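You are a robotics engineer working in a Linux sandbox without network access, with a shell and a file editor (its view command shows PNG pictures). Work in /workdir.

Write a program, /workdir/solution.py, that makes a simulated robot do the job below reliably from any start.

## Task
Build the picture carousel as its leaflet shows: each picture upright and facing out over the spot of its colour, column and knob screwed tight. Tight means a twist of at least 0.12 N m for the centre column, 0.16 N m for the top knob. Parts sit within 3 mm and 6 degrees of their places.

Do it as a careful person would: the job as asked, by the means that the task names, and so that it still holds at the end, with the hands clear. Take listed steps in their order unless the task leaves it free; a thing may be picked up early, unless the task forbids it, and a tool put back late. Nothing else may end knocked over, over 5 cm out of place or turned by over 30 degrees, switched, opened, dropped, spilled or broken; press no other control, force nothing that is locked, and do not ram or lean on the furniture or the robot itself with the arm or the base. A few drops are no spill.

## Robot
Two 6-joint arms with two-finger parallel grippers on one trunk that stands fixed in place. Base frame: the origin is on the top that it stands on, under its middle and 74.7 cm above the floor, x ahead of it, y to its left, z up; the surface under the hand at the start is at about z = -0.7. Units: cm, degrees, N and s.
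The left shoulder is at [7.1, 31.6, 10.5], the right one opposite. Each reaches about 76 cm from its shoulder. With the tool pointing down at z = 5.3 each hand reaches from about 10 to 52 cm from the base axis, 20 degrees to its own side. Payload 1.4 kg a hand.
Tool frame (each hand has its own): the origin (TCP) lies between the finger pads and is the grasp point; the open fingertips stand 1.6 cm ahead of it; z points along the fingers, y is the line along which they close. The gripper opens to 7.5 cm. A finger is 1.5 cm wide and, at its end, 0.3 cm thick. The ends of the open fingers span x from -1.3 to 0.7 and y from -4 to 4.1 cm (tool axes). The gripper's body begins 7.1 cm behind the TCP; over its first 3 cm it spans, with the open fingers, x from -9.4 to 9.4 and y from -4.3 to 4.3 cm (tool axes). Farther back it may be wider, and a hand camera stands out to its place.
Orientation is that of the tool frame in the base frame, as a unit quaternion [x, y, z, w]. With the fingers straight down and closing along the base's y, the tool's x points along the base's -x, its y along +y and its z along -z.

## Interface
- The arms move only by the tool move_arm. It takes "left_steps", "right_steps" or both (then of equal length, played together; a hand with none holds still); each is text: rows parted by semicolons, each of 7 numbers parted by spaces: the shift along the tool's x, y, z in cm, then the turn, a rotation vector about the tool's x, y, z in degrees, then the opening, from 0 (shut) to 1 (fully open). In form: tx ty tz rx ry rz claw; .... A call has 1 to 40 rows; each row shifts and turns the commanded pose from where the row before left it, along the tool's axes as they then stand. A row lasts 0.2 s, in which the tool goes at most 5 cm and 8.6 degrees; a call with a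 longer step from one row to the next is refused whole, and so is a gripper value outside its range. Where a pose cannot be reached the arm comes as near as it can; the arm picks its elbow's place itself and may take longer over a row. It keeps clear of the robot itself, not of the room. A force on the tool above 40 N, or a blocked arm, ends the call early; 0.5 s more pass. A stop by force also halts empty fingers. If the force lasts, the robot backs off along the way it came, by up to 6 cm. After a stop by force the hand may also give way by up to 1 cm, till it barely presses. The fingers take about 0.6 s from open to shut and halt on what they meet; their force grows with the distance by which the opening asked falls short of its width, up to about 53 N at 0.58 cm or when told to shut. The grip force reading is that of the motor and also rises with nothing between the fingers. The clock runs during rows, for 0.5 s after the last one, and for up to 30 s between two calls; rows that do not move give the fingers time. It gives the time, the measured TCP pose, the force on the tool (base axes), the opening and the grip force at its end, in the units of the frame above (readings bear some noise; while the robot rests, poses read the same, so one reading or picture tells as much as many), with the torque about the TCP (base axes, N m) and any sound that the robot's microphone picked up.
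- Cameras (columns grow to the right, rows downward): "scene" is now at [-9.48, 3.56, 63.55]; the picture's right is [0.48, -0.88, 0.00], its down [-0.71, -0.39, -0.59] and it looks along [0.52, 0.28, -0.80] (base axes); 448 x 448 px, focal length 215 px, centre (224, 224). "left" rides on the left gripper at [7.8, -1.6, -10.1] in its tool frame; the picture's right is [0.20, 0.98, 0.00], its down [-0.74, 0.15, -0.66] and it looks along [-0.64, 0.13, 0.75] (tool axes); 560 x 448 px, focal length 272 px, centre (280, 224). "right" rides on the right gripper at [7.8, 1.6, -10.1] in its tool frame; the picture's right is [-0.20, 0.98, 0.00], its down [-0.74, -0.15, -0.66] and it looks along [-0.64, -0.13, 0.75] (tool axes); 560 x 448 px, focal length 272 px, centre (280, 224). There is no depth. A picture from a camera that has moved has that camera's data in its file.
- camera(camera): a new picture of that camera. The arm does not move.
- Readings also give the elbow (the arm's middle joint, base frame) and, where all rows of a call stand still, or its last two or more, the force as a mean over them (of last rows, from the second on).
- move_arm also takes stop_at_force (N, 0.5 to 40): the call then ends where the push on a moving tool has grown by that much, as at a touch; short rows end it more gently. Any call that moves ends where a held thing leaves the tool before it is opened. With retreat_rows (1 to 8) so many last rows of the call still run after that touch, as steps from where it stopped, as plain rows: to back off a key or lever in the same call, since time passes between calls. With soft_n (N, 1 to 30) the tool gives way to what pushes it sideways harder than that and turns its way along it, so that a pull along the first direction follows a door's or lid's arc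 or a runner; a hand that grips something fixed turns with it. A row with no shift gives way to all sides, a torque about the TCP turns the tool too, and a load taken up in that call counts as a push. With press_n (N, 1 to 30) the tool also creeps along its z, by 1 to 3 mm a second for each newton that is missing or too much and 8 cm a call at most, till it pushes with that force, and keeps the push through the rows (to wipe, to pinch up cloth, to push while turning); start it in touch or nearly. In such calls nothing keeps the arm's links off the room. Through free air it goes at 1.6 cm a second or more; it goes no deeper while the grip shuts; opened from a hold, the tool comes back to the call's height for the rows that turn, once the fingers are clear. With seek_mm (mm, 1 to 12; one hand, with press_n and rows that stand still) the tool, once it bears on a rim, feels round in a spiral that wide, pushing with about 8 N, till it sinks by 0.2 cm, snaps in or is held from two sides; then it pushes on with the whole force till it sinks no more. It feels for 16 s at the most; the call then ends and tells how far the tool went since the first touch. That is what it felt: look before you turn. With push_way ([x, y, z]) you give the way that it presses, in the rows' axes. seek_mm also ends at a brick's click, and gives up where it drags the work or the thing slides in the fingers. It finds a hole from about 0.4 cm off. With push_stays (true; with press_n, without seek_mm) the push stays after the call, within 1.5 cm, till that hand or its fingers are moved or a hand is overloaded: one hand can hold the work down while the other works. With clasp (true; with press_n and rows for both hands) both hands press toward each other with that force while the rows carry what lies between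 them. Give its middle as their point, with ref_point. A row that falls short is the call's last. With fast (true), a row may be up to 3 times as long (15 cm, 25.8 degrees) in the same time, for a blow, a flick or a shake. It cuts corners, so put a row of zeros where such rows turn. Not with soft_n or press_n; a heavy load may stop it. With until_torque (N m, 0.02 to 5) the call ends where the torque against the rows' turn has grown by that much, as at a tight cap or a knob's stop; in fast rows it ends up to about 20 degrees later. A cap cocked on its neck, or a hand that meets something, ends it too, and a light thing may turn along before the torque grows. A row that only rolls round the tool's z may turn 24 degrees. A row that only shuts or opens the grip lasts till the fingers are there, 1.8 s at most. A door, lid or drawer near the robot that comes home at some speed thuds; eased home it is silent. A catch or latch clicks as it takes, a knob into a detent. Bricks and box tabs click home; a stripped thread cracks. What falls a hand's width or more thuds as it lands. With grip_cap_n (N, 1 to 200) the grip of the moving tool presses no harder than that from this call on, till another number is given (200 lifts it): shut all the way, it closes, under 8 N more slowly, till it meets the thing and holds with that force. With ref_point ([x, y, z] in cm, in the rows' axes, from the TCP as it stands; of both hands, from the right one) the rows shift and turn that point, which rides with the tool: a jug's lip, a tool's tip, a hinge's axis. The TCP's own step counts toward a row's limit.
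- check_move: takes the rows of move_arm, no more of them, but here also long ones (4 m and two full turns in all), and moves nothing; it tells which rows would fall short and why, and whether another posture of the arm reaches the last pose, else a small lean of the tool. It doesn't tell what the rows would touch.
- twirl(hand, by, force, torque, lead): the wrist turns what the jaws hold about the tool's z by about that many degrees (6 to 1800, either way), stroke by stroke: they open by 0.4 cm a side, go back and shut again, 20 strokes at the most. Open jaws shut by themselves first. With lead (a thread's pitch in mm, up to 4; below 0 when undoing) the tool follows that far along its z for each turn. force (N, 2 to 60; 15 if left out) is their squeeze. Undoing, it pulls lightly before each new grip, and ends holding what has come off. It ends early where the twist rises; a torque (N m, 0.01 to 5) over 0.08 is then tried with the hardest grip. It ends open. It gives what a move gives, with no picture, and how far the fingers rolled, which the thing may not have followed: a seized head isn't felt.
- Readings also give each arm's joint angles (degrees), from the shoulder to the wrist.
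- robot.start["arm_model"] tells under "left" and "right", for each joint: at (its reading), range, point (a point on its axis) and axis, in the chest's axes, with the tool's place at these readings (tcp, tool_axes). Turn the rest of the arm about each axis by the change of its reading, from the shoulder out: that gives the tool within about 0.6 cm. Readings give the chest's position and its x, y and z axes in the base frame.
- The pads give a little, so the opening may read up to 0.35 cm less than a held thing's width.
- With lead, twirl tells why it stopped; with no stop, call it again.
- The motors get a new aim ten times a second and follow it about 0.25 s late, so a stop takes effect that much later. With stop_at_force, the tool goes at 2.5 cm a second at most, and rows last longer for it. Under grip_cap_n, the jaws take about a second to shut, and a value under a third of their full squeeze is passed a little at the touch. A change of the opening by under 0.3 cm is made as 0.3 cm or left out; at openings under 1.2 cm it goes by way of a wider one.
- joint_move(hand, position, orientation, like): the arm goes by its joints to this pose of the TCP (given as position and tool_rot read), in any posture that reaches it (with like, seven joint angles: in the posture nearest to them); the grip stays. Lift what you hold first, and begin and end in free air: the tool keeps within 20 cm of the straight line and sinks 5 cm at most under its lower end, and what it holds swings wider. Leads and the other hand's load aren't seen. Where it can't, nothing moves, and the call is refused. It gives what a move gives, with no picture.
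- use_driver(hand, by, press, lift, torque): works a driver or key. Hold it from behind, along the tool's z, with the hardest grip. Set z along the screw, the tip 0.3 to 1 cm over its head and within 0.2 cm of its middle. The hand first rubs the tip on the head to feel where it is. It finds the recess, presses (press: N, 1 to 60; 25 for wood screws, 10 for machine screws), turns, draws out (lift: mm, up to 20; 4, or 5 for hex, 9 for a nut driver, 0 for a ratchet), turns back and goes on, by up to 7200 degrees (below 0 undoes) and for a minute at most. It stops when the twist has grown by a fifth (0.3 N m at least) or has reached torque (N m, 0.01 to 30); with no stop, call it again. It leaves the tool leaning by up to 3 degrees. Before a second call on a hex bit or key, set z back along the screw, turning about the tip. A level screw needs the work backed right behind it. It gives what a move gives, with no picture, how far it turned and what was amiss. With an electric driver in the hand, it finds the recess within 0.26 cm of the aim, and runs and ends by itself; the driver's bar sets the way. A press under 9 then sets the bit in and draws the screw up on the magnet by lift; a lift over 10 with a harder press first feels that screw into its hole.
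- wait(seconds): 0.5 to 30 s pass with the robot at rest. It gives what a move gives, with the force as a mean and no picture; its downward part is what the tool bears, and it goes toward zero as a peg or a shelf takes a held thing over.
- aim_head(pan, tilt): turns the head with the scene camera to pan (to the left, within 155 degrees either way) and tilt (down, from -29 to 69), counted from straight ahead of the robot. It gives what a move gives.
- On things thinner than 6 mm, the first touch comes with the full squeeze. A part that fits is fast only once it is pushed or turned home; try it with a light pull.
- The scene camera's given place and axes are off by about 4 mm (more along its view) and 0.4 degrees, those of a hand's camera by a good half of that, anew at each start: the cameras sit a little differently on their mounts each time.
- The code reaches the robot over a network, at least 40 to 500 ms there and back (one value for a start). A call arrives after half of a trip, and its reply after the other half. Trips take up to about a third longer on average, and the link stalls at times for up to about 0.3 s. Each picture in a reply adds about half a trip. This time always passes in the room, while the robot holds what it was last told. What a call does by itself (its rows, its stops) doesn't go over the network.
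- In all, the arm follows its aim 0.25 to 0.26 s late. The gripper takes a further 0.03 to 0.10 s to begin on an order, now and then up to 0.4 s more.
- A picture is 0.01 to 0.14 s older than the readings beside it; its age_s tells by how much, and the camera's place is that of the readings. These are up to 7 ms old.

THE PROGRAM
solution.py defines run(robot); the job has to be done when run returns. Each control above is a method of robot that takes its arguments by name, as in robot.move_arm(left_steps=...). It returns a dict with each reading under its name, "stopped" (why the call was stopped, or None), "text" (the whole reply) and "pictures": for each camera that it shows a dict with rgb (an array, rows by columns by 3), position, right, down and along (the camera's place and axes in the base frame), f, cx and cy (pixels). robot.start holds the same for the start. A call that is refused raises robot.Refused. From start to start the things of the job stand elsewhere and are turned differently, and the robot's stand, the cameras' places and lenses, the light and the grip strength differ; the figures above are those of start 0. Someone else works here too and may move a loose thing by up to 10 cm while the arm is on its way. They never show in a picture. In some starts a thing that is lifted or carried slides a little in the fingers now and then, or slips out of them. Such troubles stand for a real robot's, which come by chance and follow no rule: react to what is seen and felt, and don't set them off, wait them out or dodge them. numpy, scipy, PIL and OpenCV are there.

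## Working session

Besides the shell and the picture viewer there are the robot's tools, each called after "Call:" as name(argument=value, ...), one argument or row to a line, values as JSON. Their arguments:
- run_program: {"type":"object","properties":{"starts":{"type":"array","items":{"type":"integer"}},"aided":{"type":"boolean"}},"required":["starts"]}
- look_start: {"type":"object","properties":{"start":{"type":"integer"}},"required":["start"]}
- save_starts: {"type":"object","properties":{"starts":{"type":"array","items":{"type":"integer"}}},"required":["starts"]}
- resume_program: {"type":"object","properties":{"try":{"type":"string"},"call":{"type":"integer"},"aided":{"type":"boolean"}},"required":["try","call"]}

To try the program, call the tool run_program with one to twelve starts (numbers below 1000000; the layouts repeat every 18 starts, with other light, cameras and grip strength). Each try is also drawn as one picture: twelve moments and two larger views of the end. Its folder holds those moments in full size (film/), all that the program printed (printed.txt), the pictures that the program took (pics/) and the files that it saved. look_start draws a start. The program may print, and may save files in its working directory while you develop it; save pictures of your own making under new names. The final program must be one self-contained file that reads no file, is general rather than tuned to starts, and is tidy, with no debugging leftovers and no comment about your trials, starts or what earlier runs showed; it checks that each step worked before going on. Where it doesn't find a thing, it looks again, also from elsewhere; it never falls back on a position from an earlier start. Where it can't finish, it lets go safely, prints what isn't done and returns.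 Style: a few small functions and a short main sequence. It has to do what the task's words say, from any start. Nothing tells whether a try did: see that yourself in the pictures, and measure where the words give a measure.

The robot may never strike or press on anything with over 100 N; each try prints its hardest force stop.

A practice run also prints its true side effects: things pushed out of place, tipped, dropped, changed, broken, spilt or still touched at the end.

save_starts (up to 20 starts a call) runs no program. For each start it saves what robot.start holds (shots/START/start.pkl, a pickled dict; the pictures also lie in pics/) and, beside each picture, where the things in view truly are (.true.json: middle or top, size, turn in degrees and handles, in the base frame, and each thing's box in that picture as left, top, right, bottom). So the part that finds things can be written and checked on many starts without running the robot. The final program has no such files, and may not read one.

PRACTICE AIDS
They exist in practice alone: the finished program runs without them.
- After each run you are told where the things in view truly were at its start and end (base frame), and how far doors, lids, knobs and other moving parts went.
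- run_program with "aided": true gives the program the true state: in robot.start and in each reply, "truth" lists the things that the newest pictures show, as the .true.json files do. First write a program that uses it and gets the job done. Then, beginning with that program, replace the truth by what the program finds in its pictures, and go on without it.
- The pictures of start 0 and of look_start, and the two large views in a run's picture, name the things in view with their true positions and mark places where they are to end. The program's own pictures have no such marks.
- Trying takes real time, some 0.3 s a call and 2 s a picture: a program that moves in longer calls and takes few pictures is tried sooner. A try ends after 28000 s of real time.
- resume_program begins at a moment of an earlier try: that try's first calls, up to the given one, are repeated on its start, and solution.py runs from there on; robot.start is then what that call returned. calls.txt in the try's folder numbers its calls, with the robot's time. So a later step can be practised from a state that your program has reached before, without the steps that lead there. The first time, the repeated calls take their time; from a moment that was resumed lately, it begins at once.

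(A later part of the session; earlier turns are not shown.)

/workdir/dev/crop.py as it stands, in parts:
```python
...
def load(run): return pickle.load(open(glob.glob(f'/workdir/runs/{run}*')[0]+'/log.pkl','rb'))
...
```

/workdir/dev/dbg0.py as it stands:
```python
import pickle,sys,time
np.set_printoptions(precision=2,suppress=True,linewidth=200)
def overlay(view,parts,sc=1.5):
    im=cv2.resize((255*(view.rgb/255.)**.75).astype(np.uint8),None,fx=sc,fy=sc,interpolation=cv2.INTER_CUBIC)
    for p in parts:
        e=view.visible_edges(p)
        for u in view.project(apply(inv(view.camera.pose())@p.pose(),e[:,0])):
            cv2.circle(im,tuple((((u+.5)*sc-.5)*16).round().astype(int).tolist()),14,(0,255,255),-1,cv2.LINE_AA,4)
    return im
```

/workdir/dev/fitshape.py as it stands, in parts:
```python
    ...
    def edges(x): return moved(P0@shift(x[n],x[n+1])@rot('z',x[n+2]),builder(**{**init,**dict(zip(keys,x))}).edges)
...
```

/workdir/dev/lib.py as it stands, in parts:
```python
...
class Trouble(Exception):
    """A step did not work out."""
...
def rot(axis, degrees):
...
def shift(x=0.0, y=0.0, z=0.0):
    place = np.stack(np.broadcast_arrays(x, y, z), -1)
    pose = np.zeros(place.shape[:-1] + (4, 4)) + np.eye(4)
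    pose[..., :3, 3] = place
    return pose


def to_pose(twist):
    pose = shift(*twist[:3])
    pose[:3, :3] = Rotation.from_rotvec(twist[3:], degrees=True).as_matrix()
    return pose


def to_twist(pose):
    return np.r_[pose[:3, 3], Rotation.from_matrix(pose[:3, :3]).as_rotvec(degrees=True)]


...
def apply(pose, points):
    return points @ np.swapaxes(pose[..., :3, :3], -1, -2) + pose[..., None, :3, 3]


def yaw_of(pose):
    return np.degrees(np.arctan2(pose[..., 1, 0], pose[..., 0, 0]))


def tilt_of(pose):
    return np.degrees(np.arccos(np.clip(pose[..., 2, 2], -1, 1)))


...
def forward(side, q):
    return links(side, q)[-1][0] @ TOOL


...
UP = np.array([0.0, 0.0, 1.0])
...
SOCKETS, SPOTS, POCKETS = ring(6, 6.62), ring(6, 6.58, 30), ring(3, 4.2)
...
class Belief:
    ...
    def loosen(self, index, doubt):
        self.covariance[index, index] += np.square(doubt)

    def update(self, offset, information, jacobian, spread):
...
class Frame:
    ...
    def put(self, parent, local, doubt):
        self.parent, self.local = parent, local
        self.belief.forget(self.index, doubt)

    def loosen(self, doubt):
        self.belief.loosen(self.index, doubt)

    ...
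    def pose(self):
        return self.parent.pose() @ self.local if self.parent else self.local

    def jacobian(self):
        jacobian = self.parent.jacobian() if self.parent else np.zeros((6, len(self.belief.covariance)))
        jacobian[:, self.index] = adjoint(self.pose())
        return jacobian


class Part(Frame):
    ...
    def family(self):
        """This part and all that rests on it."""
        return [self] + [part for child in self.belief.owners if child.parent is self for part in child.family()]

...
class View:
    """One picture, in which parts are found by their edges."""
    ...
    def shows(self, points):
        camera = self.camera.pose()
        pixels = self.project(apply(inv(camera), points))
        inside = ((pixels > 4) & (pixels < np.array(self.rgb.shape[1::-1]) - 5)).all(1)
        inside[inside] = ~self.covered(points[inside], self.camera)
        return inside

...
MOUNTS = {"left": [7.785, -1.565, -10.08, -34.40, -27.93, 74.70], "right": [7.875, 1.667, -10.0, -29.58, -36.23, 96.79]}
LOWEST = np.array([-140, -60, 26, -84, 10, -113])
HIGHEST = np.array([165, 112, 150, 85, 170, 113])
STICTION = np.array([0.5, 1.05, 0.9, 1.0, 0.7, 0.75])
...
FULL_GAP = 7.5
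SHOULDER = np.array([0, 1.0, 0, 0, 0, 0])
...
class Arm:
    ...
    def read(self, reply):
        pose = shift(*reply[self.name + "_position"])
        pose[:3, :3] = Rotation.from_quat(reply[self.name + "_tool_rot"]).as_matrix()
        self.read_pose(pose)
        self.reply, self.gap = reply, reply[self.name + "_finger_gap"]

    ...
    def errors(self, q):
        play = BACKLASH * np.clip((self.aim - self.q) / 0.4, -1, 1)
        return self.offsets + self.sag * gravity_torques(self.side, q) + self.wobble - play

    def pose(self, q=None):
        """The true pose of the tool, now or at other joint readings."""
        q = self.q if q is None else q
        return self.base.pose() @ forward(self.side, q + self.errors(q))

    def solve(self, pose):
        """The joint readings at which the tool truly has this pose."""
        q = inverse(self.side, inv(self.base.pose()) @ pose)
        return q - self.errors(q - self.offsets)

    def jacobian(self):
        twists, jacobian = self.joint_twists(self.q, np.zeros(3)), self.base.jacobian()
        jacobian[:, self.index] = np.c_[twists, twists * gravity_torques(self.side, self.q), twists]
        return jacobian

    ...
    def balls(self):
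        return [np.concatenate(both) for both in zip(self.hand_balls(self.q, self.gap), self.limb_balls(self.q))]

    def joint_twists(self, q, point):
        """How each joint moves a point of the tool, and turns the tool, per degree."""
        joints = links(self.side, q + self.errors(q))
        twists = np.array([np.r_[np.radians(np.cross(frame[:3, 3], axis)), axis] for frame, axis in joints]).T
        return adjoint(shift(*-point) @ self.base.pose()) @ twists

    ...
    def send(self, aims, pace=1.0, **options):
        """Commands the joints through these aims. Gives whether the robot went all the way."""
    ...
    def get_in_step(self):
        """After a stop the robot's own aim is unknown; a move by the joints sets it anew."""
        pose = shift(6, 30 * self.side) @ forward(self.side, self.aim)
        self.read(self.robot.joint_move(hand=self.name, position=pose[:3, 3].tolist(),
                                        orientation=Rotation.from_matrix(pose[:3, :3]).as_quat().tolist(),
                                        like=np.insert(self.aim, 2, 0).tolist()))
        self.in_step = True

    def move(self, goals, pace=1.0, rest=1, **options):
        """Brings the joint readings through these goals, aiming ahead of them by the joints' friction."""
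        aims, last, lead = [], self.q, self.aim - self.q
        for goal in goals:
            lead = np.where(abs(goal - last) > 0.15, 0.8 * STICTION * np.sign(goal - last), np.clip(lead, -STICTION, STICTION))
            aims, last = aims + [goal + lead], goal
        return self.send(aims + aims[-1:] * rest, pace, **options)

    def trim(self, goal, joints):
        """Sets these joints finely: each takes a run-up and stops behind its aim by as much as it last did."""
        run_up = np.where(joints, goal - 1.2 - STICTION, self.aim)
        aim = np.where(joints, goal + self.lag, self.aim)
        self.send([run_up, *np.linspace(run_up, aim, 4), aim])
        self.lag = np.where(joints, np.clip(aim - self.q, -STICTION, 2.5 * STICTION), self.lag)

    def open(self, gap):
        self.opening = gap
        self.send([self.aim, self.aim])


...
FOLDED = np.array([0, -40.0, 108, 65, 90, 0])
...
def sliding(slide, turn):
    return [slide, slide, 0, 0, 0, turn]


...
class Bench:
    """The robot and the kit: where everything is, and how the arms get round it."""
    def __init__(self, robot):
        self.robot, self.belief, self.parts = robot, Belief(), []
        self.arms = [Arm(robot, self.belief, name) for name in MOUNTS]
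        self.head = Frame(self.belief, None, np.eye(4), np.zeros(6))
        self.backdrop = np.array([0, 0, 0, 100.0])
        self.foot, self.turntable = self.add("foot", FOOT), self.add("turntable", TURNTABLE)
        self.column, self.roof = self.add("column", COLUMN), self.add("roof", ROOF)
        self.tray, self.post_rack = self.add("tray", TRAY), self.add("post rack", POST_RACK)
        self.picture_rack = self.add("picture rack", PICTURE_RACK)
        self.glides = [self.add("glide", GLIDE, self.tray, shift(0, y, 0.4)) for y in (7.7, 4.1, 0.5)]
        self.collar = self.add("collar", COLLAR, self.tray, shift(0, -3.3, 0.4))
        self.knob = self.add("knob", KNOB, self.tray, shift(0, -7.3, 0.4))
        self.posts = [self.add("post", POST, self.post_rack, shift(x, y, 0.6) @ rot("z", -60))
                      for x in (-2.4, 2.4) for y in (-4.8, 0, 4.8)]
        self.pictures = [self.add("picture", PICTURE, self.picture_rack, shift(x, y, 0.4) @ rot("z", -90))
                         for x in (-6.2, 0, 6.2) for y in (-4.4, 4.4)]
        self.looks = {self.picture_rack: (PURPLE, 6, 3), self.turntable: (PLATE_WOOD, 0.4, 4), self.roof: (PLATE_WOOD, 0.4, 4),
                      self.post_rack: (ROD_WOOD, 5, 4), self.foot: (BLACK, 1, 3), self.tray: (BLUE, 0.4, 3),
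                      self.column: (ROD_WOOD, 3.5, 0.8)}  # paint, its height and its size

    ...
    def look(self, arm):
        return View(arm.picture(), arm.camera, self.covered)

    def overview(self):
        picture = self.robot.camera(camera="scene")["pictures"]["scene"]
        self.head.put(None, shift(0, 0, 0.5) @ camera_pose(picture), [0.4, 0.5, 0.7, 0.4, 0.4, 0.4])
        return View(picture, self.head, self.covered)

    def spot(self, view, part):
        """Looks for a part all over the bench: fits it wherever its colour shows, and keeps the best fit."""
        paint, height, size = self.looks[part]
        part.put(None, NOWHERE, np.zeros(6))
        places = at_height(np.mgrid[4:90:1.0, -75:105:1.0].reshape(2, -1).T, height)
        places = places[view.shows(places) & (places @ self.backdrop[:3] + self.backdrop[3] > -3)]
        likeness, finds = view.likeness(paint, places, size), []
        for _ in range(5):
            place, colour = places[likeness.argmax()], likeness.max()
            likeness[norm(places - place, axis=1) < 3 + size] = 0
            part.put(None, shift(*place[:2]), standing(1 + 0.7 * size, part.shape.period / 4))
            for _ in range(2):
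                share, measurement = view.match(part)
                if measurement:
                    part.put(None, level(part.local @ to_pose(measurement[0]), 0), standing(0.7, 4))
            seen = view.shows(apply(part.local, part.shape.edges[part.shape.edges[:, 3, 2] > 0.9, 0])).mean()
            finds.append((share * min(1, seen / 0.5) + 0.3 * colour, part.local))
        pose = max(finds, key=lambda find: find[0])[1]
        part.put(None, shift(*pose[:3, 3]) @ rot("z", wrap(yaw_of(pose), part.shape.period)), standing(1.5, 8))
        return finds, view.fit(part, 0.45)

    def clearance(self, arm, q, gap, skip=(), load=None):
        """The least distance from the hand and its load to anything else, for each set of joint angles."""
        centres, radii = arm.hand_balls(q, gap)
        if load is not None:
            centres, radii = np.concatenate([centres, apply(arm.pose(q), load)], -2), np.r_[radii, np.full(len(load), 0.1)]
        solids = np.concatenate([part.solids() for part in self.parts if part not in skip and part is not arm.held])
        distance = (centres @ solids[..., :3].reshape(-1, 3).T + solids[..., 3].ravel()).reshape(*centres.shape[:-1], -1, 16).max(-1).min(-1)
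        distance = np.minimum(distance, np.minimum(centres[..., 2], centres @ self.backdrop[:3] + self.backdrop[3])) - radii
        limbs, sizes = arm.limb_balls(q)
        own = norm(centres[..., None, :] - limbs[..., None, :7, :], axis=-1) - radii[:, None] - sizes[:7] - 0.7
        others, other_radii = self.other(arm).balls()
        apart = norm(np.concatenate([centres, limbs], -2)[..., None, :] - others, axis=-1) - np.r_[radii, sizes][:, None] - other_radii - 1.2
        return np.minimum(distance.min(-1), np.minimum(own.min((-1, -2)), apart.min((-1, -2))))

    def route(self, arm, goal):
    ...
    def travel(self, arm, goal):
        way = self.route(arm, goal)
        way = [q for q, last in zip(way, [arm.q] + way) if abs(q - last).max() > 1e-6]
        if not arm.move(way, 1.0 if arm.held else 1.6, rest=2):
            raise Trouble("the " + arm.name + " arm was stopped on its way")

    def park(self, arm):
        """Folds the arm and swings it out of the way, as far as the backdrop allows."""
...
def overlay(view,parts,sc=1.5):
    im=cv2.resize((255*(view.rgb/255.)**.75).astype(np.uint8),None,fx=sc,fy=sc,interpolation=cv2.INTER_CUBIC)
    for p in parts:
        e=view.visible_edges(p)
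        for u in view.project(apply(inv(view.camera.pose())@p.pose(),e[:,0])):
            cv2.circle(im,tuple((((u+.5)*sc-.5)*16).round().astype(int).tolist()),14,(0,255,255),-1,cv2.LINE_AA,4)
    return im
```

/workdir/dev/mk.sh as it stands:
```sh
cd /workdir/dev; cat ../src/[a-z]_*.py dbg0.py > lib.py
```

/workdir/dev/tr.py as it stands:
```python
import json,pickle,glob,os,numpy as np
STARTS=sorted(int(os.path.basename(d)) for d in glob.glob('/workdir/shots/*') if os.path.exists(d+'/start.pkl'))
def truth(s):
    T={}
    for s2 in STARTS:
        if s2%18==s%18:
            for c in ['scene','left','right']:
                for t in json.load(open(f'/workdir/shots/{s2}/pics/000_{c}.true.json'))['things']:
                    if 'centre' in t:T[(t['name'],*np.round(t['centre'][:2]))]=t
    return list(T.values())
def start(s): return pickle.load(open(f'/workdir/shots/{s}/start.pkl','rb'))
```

```bash
cd /workdir/src; python3 - <<'E'
s=open('f_cell.py').read()
s=s.replace("        return finds, view.fit(part, 0.45)\n","        return view.fit(part, 0.35)\n")
s=s.replace('''        others, other_radii = self.other(arm).balls()
        apart = norm(np.concatenate([centres, limbs], -2)[..., None, :] - others, axis=-1) - np.r_[radii, sizes][:, None] - other_radii - 1.2
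        return np.minimum(distance.min(-1), np.minimum(own.min((-1, -2)), apart.min((-1, -2))))
''','''        least = np.minimum(distance.min(-1), own.min((-1, -2)))
        if self.other(arm) in skip:
            return least
        others, other_radii = self.other(arm).balls()
        apart = norm(np.concatenate([centres, limbs], -2)[..., None, :] - others, axis=-1) - np.r_[radii, sizes][:, None] - other_radii - 1.2
        return np.minimum(least, apart.min((-1, -2)))
''')
s+='''def effort(q):
    """How awkward these joint angles are; without end beyond the joints' ranges."""
    cost = (q[..., 5] / 100) ** 2 + ((q[..., 4] - 90) / 45) ** 2 + np.exp((q[..., 3] - HIGHEST[3]) / 2) + np.exp((LOWEST[2] - q[..., 2]) / 6)
    return np.where(((q > LOWEST) & (q < HIGHEST)).all(-1), cost, np.inf)


def lifted(arm, q, height):
    """The joint angles from which the shoulder alone lowers the tool by this height to q."""
    return q - np.multiply.outer(np.degrees(np.divide(height, norm(forward(arm.side, q)[:2, 3]) - 2)), SHOULDER)


def viewpoint(bench, arm, point, used, distance=14):
    """Joint angles from which the hand's camera sees the point, unlike those used before; or None."""
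    heading = np.degrees(np.arctan2(*(point - arm.base.pose()[:3, 3])[1::-1]))
    turn, pitch, roll = np.mgrid[-40:41:20, 10:61:10, -60:61:30].reshape(3, -1)
    q = arm.solve(shift(*point) @ rot("z", heading + turn) @ rot("y", 180 - pitch) @ rot("z", roll) @ shift(-1, 0, -distance))
    cost = 0.5 * effort(q) + (pitch / 45) ** 2
    for before in used:
        cost += 1.5 * np.exp(-(((q - before)[:, 3:] / [40, 25, 60]) ** 2).sum(1))
    for best in np.argsort(cost)[:np.isfinite(cost).sum()]:
        if bench.clearance(arm, lifted(arm, q[best], [0, 4]), FULL_GAP, [bench.other(arm)]).min() > 2.5:
            return q[best]
    return None


def set_backdrop(bench, ahead):
    """The leaflet and the wall stand just behind the tray and the post rack, leaning back."""
    normal = bench.tray.pose()[:3, 0]
    foot = max(part.pose()[:3, 3] @ normal for part in ahead) + 5.5
    bench.backdrop = np.r_[0.26 * UP - 0.966 * normal, 0.966 * foot]


def survey(bench):
    """Finds the kit with the scene camera, first only as much of it as is needed to park the arms."""
    view = bench.overview()
    if bench.spot(view, bench.picture_rack) and bench.spot(view, bench.tray):
        set_backdrop(bench, [bench.tray])
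    for arm in bench.arms:
        arm.move([arm.q - 15 * SHOULDER, np.r_[arm.q[0], FOLDED[1:]]], 1.6)
        arm.get_in_step()
        bench.park(arm)
    view = bench.overview()
    for part in bench.looks:
        if not bench.spot(view, part):
            raise Trouble(f"the {part.name} is not to be seen")
    set_backdrop(bench, [bench.tray, bench.post_rack])


def calibrate(bench, arm):
    """Looks at the large parts from varied postures, which teaches the filter the arm's errors."""
    large = [bench.turntable, bench.foot, bench.roof, bench.picture_rack, bench.post_rack, bench.tray]
    near = sorted(large[:4], key=lambda part: norm((part.pose() - arm.base.pose())[:2, 3]))
    used = []
    for part in [near[0], near[0], near[1], near[0], near[2], near[1], near[0]]:
        q = viewpoint(bench, arm, part.pose()[:3, 3] + UP * (5 if part is bench.picture_rack else 1), used)
        if q is not None:
            used.append(q)
            bench.travel(arm, q)
            view = bench.look(arm)
            if view.fit(part, 0.5):
                for other in large:
                    if other is not part and view.shows(apply(other.pose(), other.shape.edges[:, 0])).mean() > 0.35:
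                        view.fit(other, 0.5)
    bench.park(arm)


'''
open('f_cell.py','w').write(s)
E
cat > g_hand.py <<'E'
# ---------------------------------------------------------------- taking and placing

# For each part: its width in the fingers, the height of the fingertips on it, the length of finger that
# touches it, and the directions from which it can be taken.
GRIPS = {"glide": (1.4, 0.45, 0.65, range(0, 360, 15)), "turntable": (2.8, 1.65, 1.5, range(0, 360, 15)),
         "column": (2.2, 4.7, 2.0, range(0, 360, 45)), "post": (1.9, 7.3, 2.0, range(30, 360, 60)),
         "picture": (0.3, 7.0, 1.6, (0, 180)), "roof": (3.0, 0.8, 1.0, range(0, 360, 15)),
         "collar": (2.2, 0.2, 0.7, range(0, 360, 15)), "knob": (2.6, 0.4, 1.4, range(0, 360, 15))}


def pad_of(part):
    """The point between the fingers, in the tool's frame, that holds this part."""
    length = GRIPS[part.name][2]
    return np.array([0.1 - 0.17 * length, 0, 1.55 - length / 2])


def grasp_of(part, direction, pitch):
    """The pose of the tool on the part."""
    _, tips, length, _ = GRIPS[part.name]
    height = tips + length / 2 * np.cos(np.radians(pitch)) + 0.6 * abs(np.sin(np.radians(pitch)))
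    return shift(0, 0, height) @ rot("z", direction) @ rot("y", 180 - pitch) @ shift(*-pad_of(part))


def gap_for(part):
    return GRIPS[part.name][0] + 1.7


def is_free(bench, arm, q, part):
    skip = part.family() + [bench.other(arm)]
    return bench.clearance(arm, lifted(arm, q, [0.5, 3, 6]), gap_for(part), skip).min() > 0.15


def plan(bench, part, seats, depth):
    """The cheapest way to bring the part into one of the seats: cost, arm, grasp and the seat's number."""
    direction, pitch = np.reshape(np.meshgrid(GRIPS[part.name][3], np.arange(-30, 70, 5)), (2, -1))
    grasps, plans = grasp_of(part, direction, pitch), []
    for arm in bench.arms:
        take = arm.solve(part.pose() @ grasps)
        give, above = [arm.solve(shift(0, 0, z) @ seats[:, None] @ grasps) for z in (0, depth)]
        cost = effort(take) + np.maximum(effort(give), effort(above)) + ((pitch - 12) / 25) ** 2
        for _ in range(400):
            seat, grasp = np.unravel_index(cost.argmin(), cost.shape)
            if not np.isfinite(cost[seat, grasp]):
                break
            if not is_free(bench, arm, take[grasp], part):
                cost[:, grasp] = np.inf
            elif not is_free(bench, arm, give[seat, grasp], part):
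                cost[norm(give - give[seat, grasp], axis=-1) < 1] = np.inf
            else:
                plans.append((cost[seat, grasp], arm, grasps[grasp], seat))
                break
    return min(plans, key=lambda option: option[0], default=None)


def landing(arm, target, point):
    """Joint angles that bring a point of the tool to where it is at the target, using only base, shoulder and wrist.

    Also gives how far the point would land off if the base or the wrist stayed as they are.
    """
    q, wanted = arm.q.copy(), apply(target, point)[0]
    for _ in range(4):
        place = apply(arm.pose(q), point)[0]
        ways = arm.joint_twists(q, place)[:3]
        q[[0, 1, 3]] += np.linalg.solve(ways[:, [0, 1, 3]], wanted - place)
    return q, abs(q - arm.q) * norm(ways - np.outer(ways[:, 1], ways[2] / ways[2, 1]), axis=0)


def line_up(bench, arm, sight, height, tolerance):
    """Hovers so that lowering the shoulder alone hits the target. `sight` looks and gives target and point."""
    for attempt in range(10):
        target, point = sight()
        hover = lifted(arm, arm.solve(target), height)
        if abs(hover - arm.q).max() > 1.8 and attempt < 4:
            arm.move([hover - 2 * SHOULDER, hover] if hover[1] - arm.q[1] < 2 else [hover], 0.5, rest=2)
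            continue
        q, misses = landing(arm, target, point)
        if misses.max() < tolerance * (1 + max(0, attempt - 4) / 2):
            return np.where(SHOULDER, q, arm.q)
        arm.trim(q, misses > 0.8 * tolerance)
    raise Trouble("the " + arm.name + " hand could not be lined up")


def grip(arm, part):
    """Shuts the fingers on the part and checks that it is between them."""
    arm.open(0)
    if abs(arm.gap + 0.1 - GRIPS[part.name][0]) > min(0.45, GRIPS[part.name][0] / 2):
        raise Trouble(f"the {part.name} is not in the fingers")


def take(bench, arm, part, grasp):
    def sight():
        view = bench.look(arm)
        for thing in [part.parent, part] if part.parent else [part]:
            thing.loosen(sliding(0.1, 1))
            seen = view.fit(thing)
        if not seen:
            raise Trouble(f"the {part.name} is not where it was")
        return part.pose() @ grasp, pad_of(part)

    bench.park(bench.other(arm))
    arm.opening = FULL_GAP * 0.75
    over = part.shape.edges[:, 0, 2].max() - GRIPS[part.name][1] + 1.0
    bench.travel(arm, lifted(arm, arm.solve(part.pose() @ grasp), over + 2))
    q = line_up(bench, arm, sight, over, 0.12)
    arm.open(gap_for(part))
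    arm.move([q], 0.25, rest=2)
    grip(arm, part)
    hold(arm, part)


def hold(arm, part):
    """From here on the part rides with the hand, whose fingers have centred it."""
    arm.held = part
    arm.grip.put(arm, shift(*pad_of(part)), [0.1, 0.04, 0.1, 0.7, 1.5, 1.5])
    local = inv(arm.grip.pose()) @ part.pose()
    local[1, 3] -= apply(local, inv(local)[2, 3] * UP)[0, 1]
    part.put(arm.grip, local, np.zeros(6))


def straight(arm, offset):
    """Joint angles along a straight shift of the tool from where it is."""
    shares = np.linspace(0, 1, int(norm(offset) / 1.5) + 2)[1:]
    return list(arm.solve(shift(*np.outer(offset, shares)) @ arm.pose()))


def offer(bench, arm, base, mouth, tolerance):
    """Brings the held part's underside to this pose on the base."""
    part = arm.held

    def sight():
        view = bench.look(arm)
        base.loosen(sliding(0.05, 0.5))
        if not view.fit(part, 0.3):
            raise Trouble(f"the {part.name} is not in the hand")
        if not view.fit(base):
            raise Trouble(f"the {base.name} is not where it was")
        in_hand = inv(arm.pose()) @ part.pose()
        return base.pose() @ mouth @ inv(in_hand), in_hand[:3, 3]

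    bench.travel(arm, lifted(arm, arm.solve(base.pose() @ mouth @ inv(part.pose()) @ arm.pose()), 4))
    arm.move([line_up(bench, arm, sight, 1.0, tolerance)], 0.15, rest=2)


def press(arm, way, force, shake=0):
    """Goes along the way, then pushes down with this force, shaking the joints out of their friction."""
    q = way[-1]
    strain = arm.strain(q, arm.pose(q)[:3, 3], -force * UP)
    arm.move(way, 0.2, rest=0)
    arm.send([arm.aim + strain] * 3)
    if shake:
        signs = np.array([[1, 1, -1, 1, 1, 1], [-1, 1, -1, 1, -1, -1], [-1, -1, 1, -1, -1, 1], [1, -1, 1, -1, 1, -1]] * shake)
        arm.send([q + strain + 1.3 * STICTION * sign for sign in signs] + [q + strain] * 2)


def let_go(bench, arm, base, seat, doubt):
    part, arm.held = arm.held, None
    arm.send([arm.q] * 2)
    arm.open(gap_for(part))
    part.put(base, seat, doubt)
    arm.move(straight(arm, (part.shape.edges[:, 0, 2].max() - GRIPS[part.name][1] + 2) * UP), 0.4)


E
cd ../dev; cat >> dbg0.py <<'E'
class Spy:
    def __init__(s,robot,n=0): s.r=robot;s.n=n;s.start=robot.start;s.Refused=robot.Refused;s.pics=0;s.truth=[];s.t=0
    def __getattr__(s,k):
        if k.startswith('__'):raise AttributeError(k)
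        f=getattr(s.r,k)
        def g(**kw):
            s.n+=1;r=f(**kw);s.t=r.get('time',s.t)
            if r.get('truth'):s.truth=r['truth']
            if k!='camera':
                for l in r['text'].split('\n'):
                    if l and not l.startswith(('time','left_','right_','chest','head')) and 'joints allow' not in l:print('   !',k,l)
            return r
        return g
    def __reduce__(s): return (int,())
DBG=dict(n=0)
def hook():
    sys.stdout=open('out.txt','w',buffering=1)
    i0,f0,m0=View.__init__,View.fit,View.match
    def init(s,*a):
        i0(s,*a);s.no=DBG['n'];DBG['n']+=1;s.done=[]
    def match(s,p):
        r=m0(s,p);s.last=r;return r
    def fit(s,p,*a):
        ok=f0(s,p,*a);s.done.append(p)
        print(f'    #{s.no} {p.name} {s.last[0]:.2f}{"" if ok else " NO"}',s.last[1][0] if s.last[1] else '')
        cv2.imwrite(f'o{s.no}.jpg',overlay(s,s.done)[::(1 if s.camera.parent is None else -1),::(1 if s.camera.parent is None else -1),::-1]);return ok
    View.__init__,View.fit,View.match=init,fit,match
    def wrapf(name,after):
        f=globals()[name]
        def g(*a,**k):
            r=f(*a,**k);after(r,*a,**k);return r
        globals()[name]=g
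    wrapf('landing',lambda r,arm,*a:print('   miss',r[1][[0,3]],'lag',arm.lag[[0,3]]))
    wrapf('plan',lambda r,b,p,*a,**k:print('PLAN',p.name,f't={b.robot.t} call={b.robot.n}',r and (round(r[0],2),r[1].name,'pitch',round(180-tilt_of(r[2])),r[1].solve(p.pose()@r[2]).round(),r[3])))
    wrapf('grip',lambda r,arm,p,*a,**k:print('   grip',arm.gap,'pad on part',apply(inv(p.pose())@arm.pose(),pad_of(p))[0]))
def true(b,p):
    c=apply(p.pose(),UP*(10.4 if p.name=='post' else 3 if p.name=='foot' else p.shape.edges[:,0,2].max())/2)[0]
    T=[t for t in b.robot.truth if p.name in t['name'] and 'centre' in t]
    if T:
        t=min(T,key=lambda t:norm(np.array(t['centre'])-c));print('   TRUE',p.name,t['centre'],t['yaw'],t['tilt'],t['foot_top_z'],'est',c,round(float(yaw_of(p.pose())),1),round(float(tilt_of(p.pose())),1))
def save(b,name,*extra):
    print('SAVE',name,'call',b.robot.n,'t',b.robot.t);pickle.dump((b,b.robot.n,extra),open(name+'.pkl','wb'))
class Unp(pickle.Unpickler):
    def find_class(s,m,n): return globals()[n] if n in globals() and not m.startswith(('numpy','builtins')) else super().find_class(m,n)
def restore(robot,path):
    b,n,extra=Unp(open(path,'rb')).load();b.robot=robot and Spy(robot,n)
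    for a in b.arms:a.robot=b.robot
    return b,extra
E
sh mk.sh; cat > e7.py <<'E'
def where(tag,arm,base):
    print('  ',tag,to_twist(inv(base)@arm.held.pose()),'F',arm.reply[arm.name+'_contact_force'],'lag',arm.aim-arm.q)
def run(robot):
    hook();b=Bench(Spy(robot));survey(b)
    for a in b.arms: calibrate(b,a);print(a.offsets,to_twist(a.base.local))
    save(b,'cal')
    for k,(g,c) in enumerate(zip(b.glides,POCKETS)):
        seats=shift(*c,1.0)@rot('z',np.arange(0,360,15))
        _,arm,grasp,i=plan(b,g,b.foot.pose()@seats,.6)
        take(b,arm,g,grasp);arm.move(straight(arm,2*UP),.4)
        offer(b,arm,b.foot,shift(0,0,.6)@seats[i],.04);true(b,g);true(b,b.foot);S=b.foot.pose()@seats[i];where('mouth',arm,S)
        way=straight(arm,-(g.pose()[2,3]-.9)*UP)
        press(arm,way,4);where('press',arm,S);press(arm,way,8,2);where('shake',arm,S)
        let_go(b,arm,b.foot,seats[i],[.1,.1,.2,1,1,0]);v=b.look(arm);b.foot.loosen(sliding(.3,3));v.fit(b.foot);v.fit(g);true(b,g);true(b,b.foot)
    save(b,'glides')
    t=b.turntable;seats=shift(0,0,2.1)@rot('z',np.arange(0,360,15))
    _,arm,grasp,i=plan(b,t,b.foot.pose()@seats,1)
    take(b,arm,t,grasp);arm.move(straight(arm,2*UP),.4)
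    b.travel(arm,lifted(arm,arm.solve(b.foot.pose()@seats[i]@grasp),6));v=b.look(arm);v.fit(t);v.fit(b.foot);true(b,t)
E
cat lib.py e7.py > ../solution.py; cat > fake.py <<'E'
# kinematic stand-in for the robot: perfect arm, every fit succeeds without change
from tr import start as _start
class Fake:
    class Refused(Exception):pass
    def __init__(s,n):
        s.start=_start(n);s.r=dict(s.start,text='');s.T={}
        for h in MOUNTS:
            s.T[h]=shift(*s.r[h+'_position']);s.T[h][:3,:3]=Rotation.from_quat(s.r[h+'_tool_rot']).as_matrix()
    def reply(s):
        for h,T in s.T.items():s.r[h+'_position']=T[:3,3];s.r[h+'_tool_rot']=Rotation.from_matrix(T[:3,:3]).as_quat()
        return dict(s.r)
    def move_arm(s,**k):
        s.r['time']+=.7
        for h in MOUNTS:
            for row in filter(None,k.get(h+'_steps','').split(';')):
                v=np.array(row.split(),float);s.T[h]=s.T[h]@to_pose(v[:6]);s.r[h+'_finger_gap']=v[6]*7.5;s.r['time']+=.2
        return s.reply()
    def joint_move(s,**k):return s.reply()
    def camera(s,camera):
        p=dict(s.start['pictures'][camera])
        if camera in MOUNTS:
            C=s.T[camera]@to_pose(MOUNTS[camera]);p.update(position=C[:3,3],right=C[:3,0],down=C[:3,1],along=C[:3,2],rgb=p['rgb'])
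        return {'pictures':{camera:p}}
STICTION[:]=0
_m=View.match
View.match=lambda s,p:_m(s,p) if s.camera.parent is None else (.9,(np.zeros(6),np.zeros((6,6)),p.jacobian(),np.eye(6)))
def grip(arm,part,*a,**k): arm.open(0)
E
mkdir -p /tmp/f; cd /tmp/f; (cat /workdir/dev/{lib,e7,fake}.py; echo "run(Fake(10))") > f.py; PYTHONPATH=/workdir/dev python3 f.py; grep -v "#" out.txt | head -40
```

```text
Traceback (most recent call last):
  File "/tmp/f/f.py", line 7, in <module>
    import cv2
ModuleNotFoundError: No module named 'cv2'
grep: out.txt: No such file or directory
```

```bash
cd /workdir/dev; sed -i '1a sys.path.insert(0,"/workdir/dev")' fake.py; cd /tmp/f; (cat /workdir/dev/{lib,e7,fake}.py; echo "run(Fake(10))") > f.py; OMP_NUM_THREADS=1 python3 f.py; grep -v "#" out.txt | head -40
```

```text
[0. 0. 0. 0. 0. 0.] [ 6.  30.   0.   0.  -0.9  0. ]
[0. 0. 0. 0. 0. 0.] [  6.  -30.    0.    0.   -0.9   0. ]
SAVE cal call 38 t 61.800000000000296
PLAN glide t=61.800000000000296 call=38 (np.float64(0.09), 'right', 'pitch', 15, array([21., 32., 86., 49., 96., 25.]), np.int64(2))
   miss [0.   0.01] lag [0. 0.]
   grip 0.0 pad on part [-0.01 -0.    0.92]
   miss [0.   0.01] lag [0. 0.]
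   mouth [-0.01 -0.    0.6  -0.    0.01  0.  ] F [-0.1, -0.6, 0.3] lag [ 0.  0. -0.  0.  0.  0.]
   press [-0.81 -0.04 -0.93 -0.1   2.07 -0.01] F [-0.1, -0.6, 0.3] lag [ 0.  0. -0.  0.  0.  0.]
   shake [-1.64 -0.09 -1.72 -0.2   4.11 -0.03] F [-0.1, -0.6, 0.3] lag [ 0.  0. -0.  0.  0.  0.]
PLAN glide t=88.90000000000056 call=60 (np.float64(0.17), 'right', 'pitch', 10, array([ 17.,  33.,  83.,  55.,  84., -38.]), np.int64(23))
   miss [0.   0.01] lag [0. 0.]
   grip 0.0 pad on part [-0.01 -0.    0.87]
   miss [0. 0.] lag [0. 0.]
   mouth [-0.   -0.    0.6  -0.01  0.   -0.  ] F [-0.1, -0.6, 0.3] lag [ 0.  0. -0.  0.  0.  0.]
   press [-0.27 -0.47 -0.79 -1.26  0.73 -0.01] F [-0.1, -0.6, 0.3] lag [ 0.  0. -0.  0.  0.  0.]
   shake [-0.54 -0.95 -1.45 -2.5   1.46 -0.02] F [-0.1, -0.6, 0.3] lag [-0.  0. -0.  0.  0.  0.]
PLAN glide t=114.2000000000008 call=82 (np.float64(0.13), 'right', 'pitch', 15, array([12., 27., 94., 47., 97., 30.]), np.int64(3))
   miss [0.   0.01] lag [0. 0.]
   grip 0.0 pad on part [-0.01 -0.    0.92]
   miss [0. 0.] lag [0. 0.]
   mouth [-0.    0.    0.6   0.    0.01  0.  ] F [-0.1, -0.6, 0.3] lag [ 0.  0. -0.  0.  0. -0.]
   press [-0.77  0.15 -0.72  0.37  1.81 -0.01] F [-0.1, -0.6, 0.3] lag [ 0.  0. -0.  0.  0. -0.]
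   shake [-1.54  0.3  -1.31  0.73  3.61 -0.03] F [-0.1, -0.6, 0.3] lag [-0.  0. -0.  0.  0. -0.]
SAVE glides call 104 t 140.90000000000046
PLAN turntable t=140.90000000000046 call=104 (np.float64(0.01), 'left', 'pitch', 10, array([ 25.,   2., 124.,  45.,  91.,   7.]), np.int64(20))
   miss [0. 0.] lag [0. 0.]
   grip 0.0 pad on part [-0.    0.    2.49]
```

Call:
run_program(
  starts=[10,1,7],
  aided=true,
)

```text
start 10: the program crashed; ended at 70 s after 32 calls; force stops 0; side effects: none; picture: runs/012_start10/film.png
truly, at the start (base frame, cm): carousel foot middle [19.8, -3.1, 0.8], turned -66.0 degrees; nylon glide middle [45.4, -14.7, 0.3], turned 86.0 degrees; nylon glide middle [45.1, -18.3, 0.3], turned 86.0 degrees; nylon glide middle [44.9, -21.9, 0.3], turned 86.0 degrees; turntable middle [29.0, 19.2, 1.6], turned 13.0 degrees; grooved post middle [44.7, 22.1, 5.1], turned -60.0 degrees; grooved post middle [44.6, 17.3, 5.1], turned -60.0 degrees; grooved post middle [44.6, 12.5, 5.1], turned -60.0 degrees; grooved post middle [49.5, 22.0, 5.1], turned -60.0 degrees; grooved post middle [49.4, 17.2, 5.1], turned -60.0 degrees; grooved post middle [49.4, 12.4, 5.1], turned -60.0 degrees; small red picture middle [31.2, -27.0, 4.0], turned -90.0 degrees; small yellow picture middle [25.1, -18.2, 4.0], turned -90.0 degrees; small green picture middle [37.5, -18.3, 4.0], turned -90.0 degrees; small blue picture middle [25.0, -27.0, 4.0], turned -90.0 degrees; small orange picture middle [37.4, -27.1, 4.0], turned -90.0 degrees
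truly, at the end (base frame, cm): carousel foot middle [19.8, -3.1, 0.8], turned -66.0 degrees; nylon glide middle [45.4, -14.7, 0.3], turned 86.0 degrees; nylon glide middle [45.1, -18.3, 0.3], turned 86.0 degrees; nylon glide middle [44.9, -21.9, 0.3], turned 86.0 degrees; turntable middle [29.0, 19.2, 1.6], turned 13.0 degrees; grooved post middle [44.7, 22.1, 5.1], turned -60.0 degrees; grooved post middle [44.6, 17.3, 5.1], turned -60.0 degrees; grooved post middle [44.6, 12.5, 5.1], turned -60.0 degrees; grooved post middle [49.5, 22.0, 5.1], turned -60.0 degrees; grooved post middle [49.4, 17.2, 5.1], turned -60.0 degrees; grooved post middle [49.4, 12.4, 5.1], turned -60.0 degrees; small red picture middle [31.2, -27.0, 4.0], turned -90.0 degrees; small yellow picture middle [25.1, -18.2, 4.0], turned -90.0 degrees; small green picture middle [37.5, -18.3, 4.0], turned -90.0 degrees; small blue picture middle [25.0, -27.0, 4.0], turned -90.0 degrees; small orange picture middle [37.4, -27.1, 4.0], turned -90.0 degrees
Traceback (most recent call last):
  File "solution.py", line 1018, in run
    for a in b.arms: calibrate(b,a);print(a.offsets,to_twist(a.base.local))
                     ~~~~~~~~~^^^^^
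  File "solution.py", line 786, in calibrate
    bench.travel(arm, q)
    ~~~~~~~~~~~~^^^^^^^^
  File "solution.py", line 712, in travel
    raise Trouble("the " + arm.name + " arm was stopped on its way")
<run_path>.Trouble: the right arm was stopped on its way

start 1: the program crashed; ended at 14 s after 8 calls; force stops 0; side effects: none; picture: runs/012_start1/film.png
truly, at the start (base frame, cm): carousel foot middle [35.1, 10.1, 1.1], turned -65.0 degrees; nylon glide middle [44.6, -7.9, 0.6], turned 85.0 degrees; nylon glide middle [44.3, -11.5, 0.6], turned 85.0 degrees; turntable middle [30.6, 32.6, 1.9], turned -10.0 degrees; grooved post middle [47.9, 31.2, 5.4], turned -66.0 degrees; grooved post middle [47.3, 26.5, 5.4], turned -66.0 degrees; grooved post middle [46.8, 21.7, 5.4], turned -66.0 degrees; grooved post middle [52.6, 30.7, 5.4], turned -66.0 degrees; grooved post middle [52.1, 25.9, 5.4], turned -66.0 degrees; grooved post middle [51.6, 21.2, 5.4], turned -66.0 degrees; small red picture middle [29.3, -16.2, 4.4], turned -96.0 degrees; small yellow picture middle [24.2, -6.7, 4.4], turned -96.0 degrees; small green picture middle [36.5, -8.1, 4.4], turned -96.0 degrees; small blue picture middle [23.2, -15.5, 4.4], turned -96.0 degrees; small orange picture middle [35.5, -16.9, 4.4], turned -96.0 degrees; small purple picture middle [30.3, -7.4, 4.4], turned -96.0 degrees
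truly, at the end (base frame, cm): carousel foot middle [35.1, 10.1, 1.1], turned -65.0 degrees; turntable middle [30.6, 32.6, 1.9], turned -10.0 degrees; grooved post middle [47.9, 31.2, 5.4], turned -66.0 degrees; grooved post middle [47.3, 26.5, 5.4], turned -66.0 degrees; grooved post middle [46.8, 21.7, 5.4], turned -66.0 degrees; grooved post middle [52.6, 30.7, 5.4], turned -66.0 degrees; grooved post middle [52.1, 25.9, 5.4], turned -66.0 degrees; grooved post middle [51.6, 21.2, 5.4], turned -66.0 degrees; small red picture middle [29.3, -16.2, 4.4], turned -96.0 degrees; small yellow picture middle [24.2, -6.7, 4.4], turned -96.0 degrees; small green picture middle [36.5, -8.1, 4.4], turned -96.0 degrees; small blue picture middle [23.2, -15.5, 4.4], turned -96.0 degrees; small orange picture middle [35.5, -16.9, 4.4], turned -96.0 degrees; small purple picture middle [30.3, -7.4, 4.4], turned -96.0 degrees; carousel roof middle [33.7, 52.8, 0.6], turned -18.0 degrees; brass collar middle [43.9, -15.3, 0.5], turned 85.0 degrees
Traceback (most recent call last):
  File "solution.py", line 1017, in run
    hook();b=Bench(Spy(robot));survey(b)
                               ~~~~~~^^^
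  File "solution.py", line 773, in survey
    raise Trouble(f"the {part.name} is not to be seen")
<run_path>.Trouble: the turntable is not to be seen

start 7: the program crashed; ended at 69 s after 32 calls; force stops 0; side effects: none; picture: runs/012_start7/film.png
truly, at the start (base frame, cm): carousel foot middle [23.2, -2.4, 1.0], turned 8.0 degrees; nylon glide middle [41.3, -10.5, 0.4], turned 81.0 degrees; nylon glide middle [40.7, -14.0, 0.4], turned 81.0 degrees; nylon glide middle [40.1, -17.6, 0.4], turned 81.0 degrees; turntable middle [24.8, 19.0, 1.7], turned 146.0 degrees; grooved post middle [44.7, 20.0, 5.3], turned -67.0 degrees; grooved post middle [44.2, 15.2, 5.3], turned -67.0 degrees; grooved post middle [43.6, 10.4, 5.3], turned -67.0 degrees; grooved post middle [49.5, 19.4, 5.3], turned -67.0 degrees; grooved post middle [49.0, 14.6, 5.3], turned -67.0 degrees; grooved post middle [48.4, 9.9, 5.3], turned -67.0 degrees; small red picture middle [26.1, -27.4, 4.2], turned -97.0 degrees; small yellow picture middle [20.9, -17.9, 4.2], turned -97.0 degrees; small green picture middle [33.2, -19.4, 4.2], turned -97.0 degrees; small blue picture middle [19.9, -26.7, 4.2], turned -97.0 degrees; small orange picture middle [32.2, -28.1, 4.2], turned -97.0 degrees
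truly, at the end (base frame, cm): carousel foot middle [23.2, -2.4, 1.0], turned 8.0 degrees; nylon glide middle [40.7, -14.0, 0.4], turned 81.0 degrees; nylon glide middle [40.1, -17.6, 0.4], turned 81.0 degrees; turntable middle [24.8, 19.0, 1.7], turned 146.0 degrees; grooved post middle [44.7, 20.0, 5.3], turned -67.0 degrees; grooved post middle [44.2, 15.2, 5.3], turned -67.0 degrees; grooved post middle [43.6, 10.4, 5.3], turned -67.0 degrees; grooved post middle [49.5, 19.4, 5.3], turned -67.0 degrees; grooved post middle [49.0, 14.6, 5.3], turned -67.0 degrees; grooved post middle [48.4, 9.9, 5.3], turned -67.0 degrees; small red picture middle [26.1, -27.4, 4.2], turned -97.0 degrees; small yellow picture middle [20.9, -17.9, 4.2], turned -97.0 degrees; small green picture middle [33.2, -19.4, 4.2], turned -97.0 degrees; small blue picture middle [19.9, -26.7, 4.2], turned -97.0 degrees; small orange picture middle [32.2, -28.1, 4.2], turned -97.0 degrees; small purple picture middle [27.1, -18.7, 4.2], turned -97.0 degrees
Traceback (most recent call last):
  File "solution.py", line 1018, in run
    for a in b.arms: calibrate(b,a);print(a.offsets,to_twist(a.base.local))
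                     ~~~~~~~~~^^^^^
  File "solution.py", line 786, in calibrate
    bench.travel(arm, q)
    ~~~~~~~~~~~~^^^^^^^^
  File "solution.py", line 712, in travel
    raise Trouble("the " + arm.name + " arm was stopped on its way")
<run_path>.Trouble: the right arm was stopped on its way
```

```bash
cd /workdir; sed -n '/SAVE cal/,$p' runs/011_start10/out.txt | cut -c1-190 | head -90
```

```text
sed: can't read runs/011_start10/out.txt: No such file or directory
```

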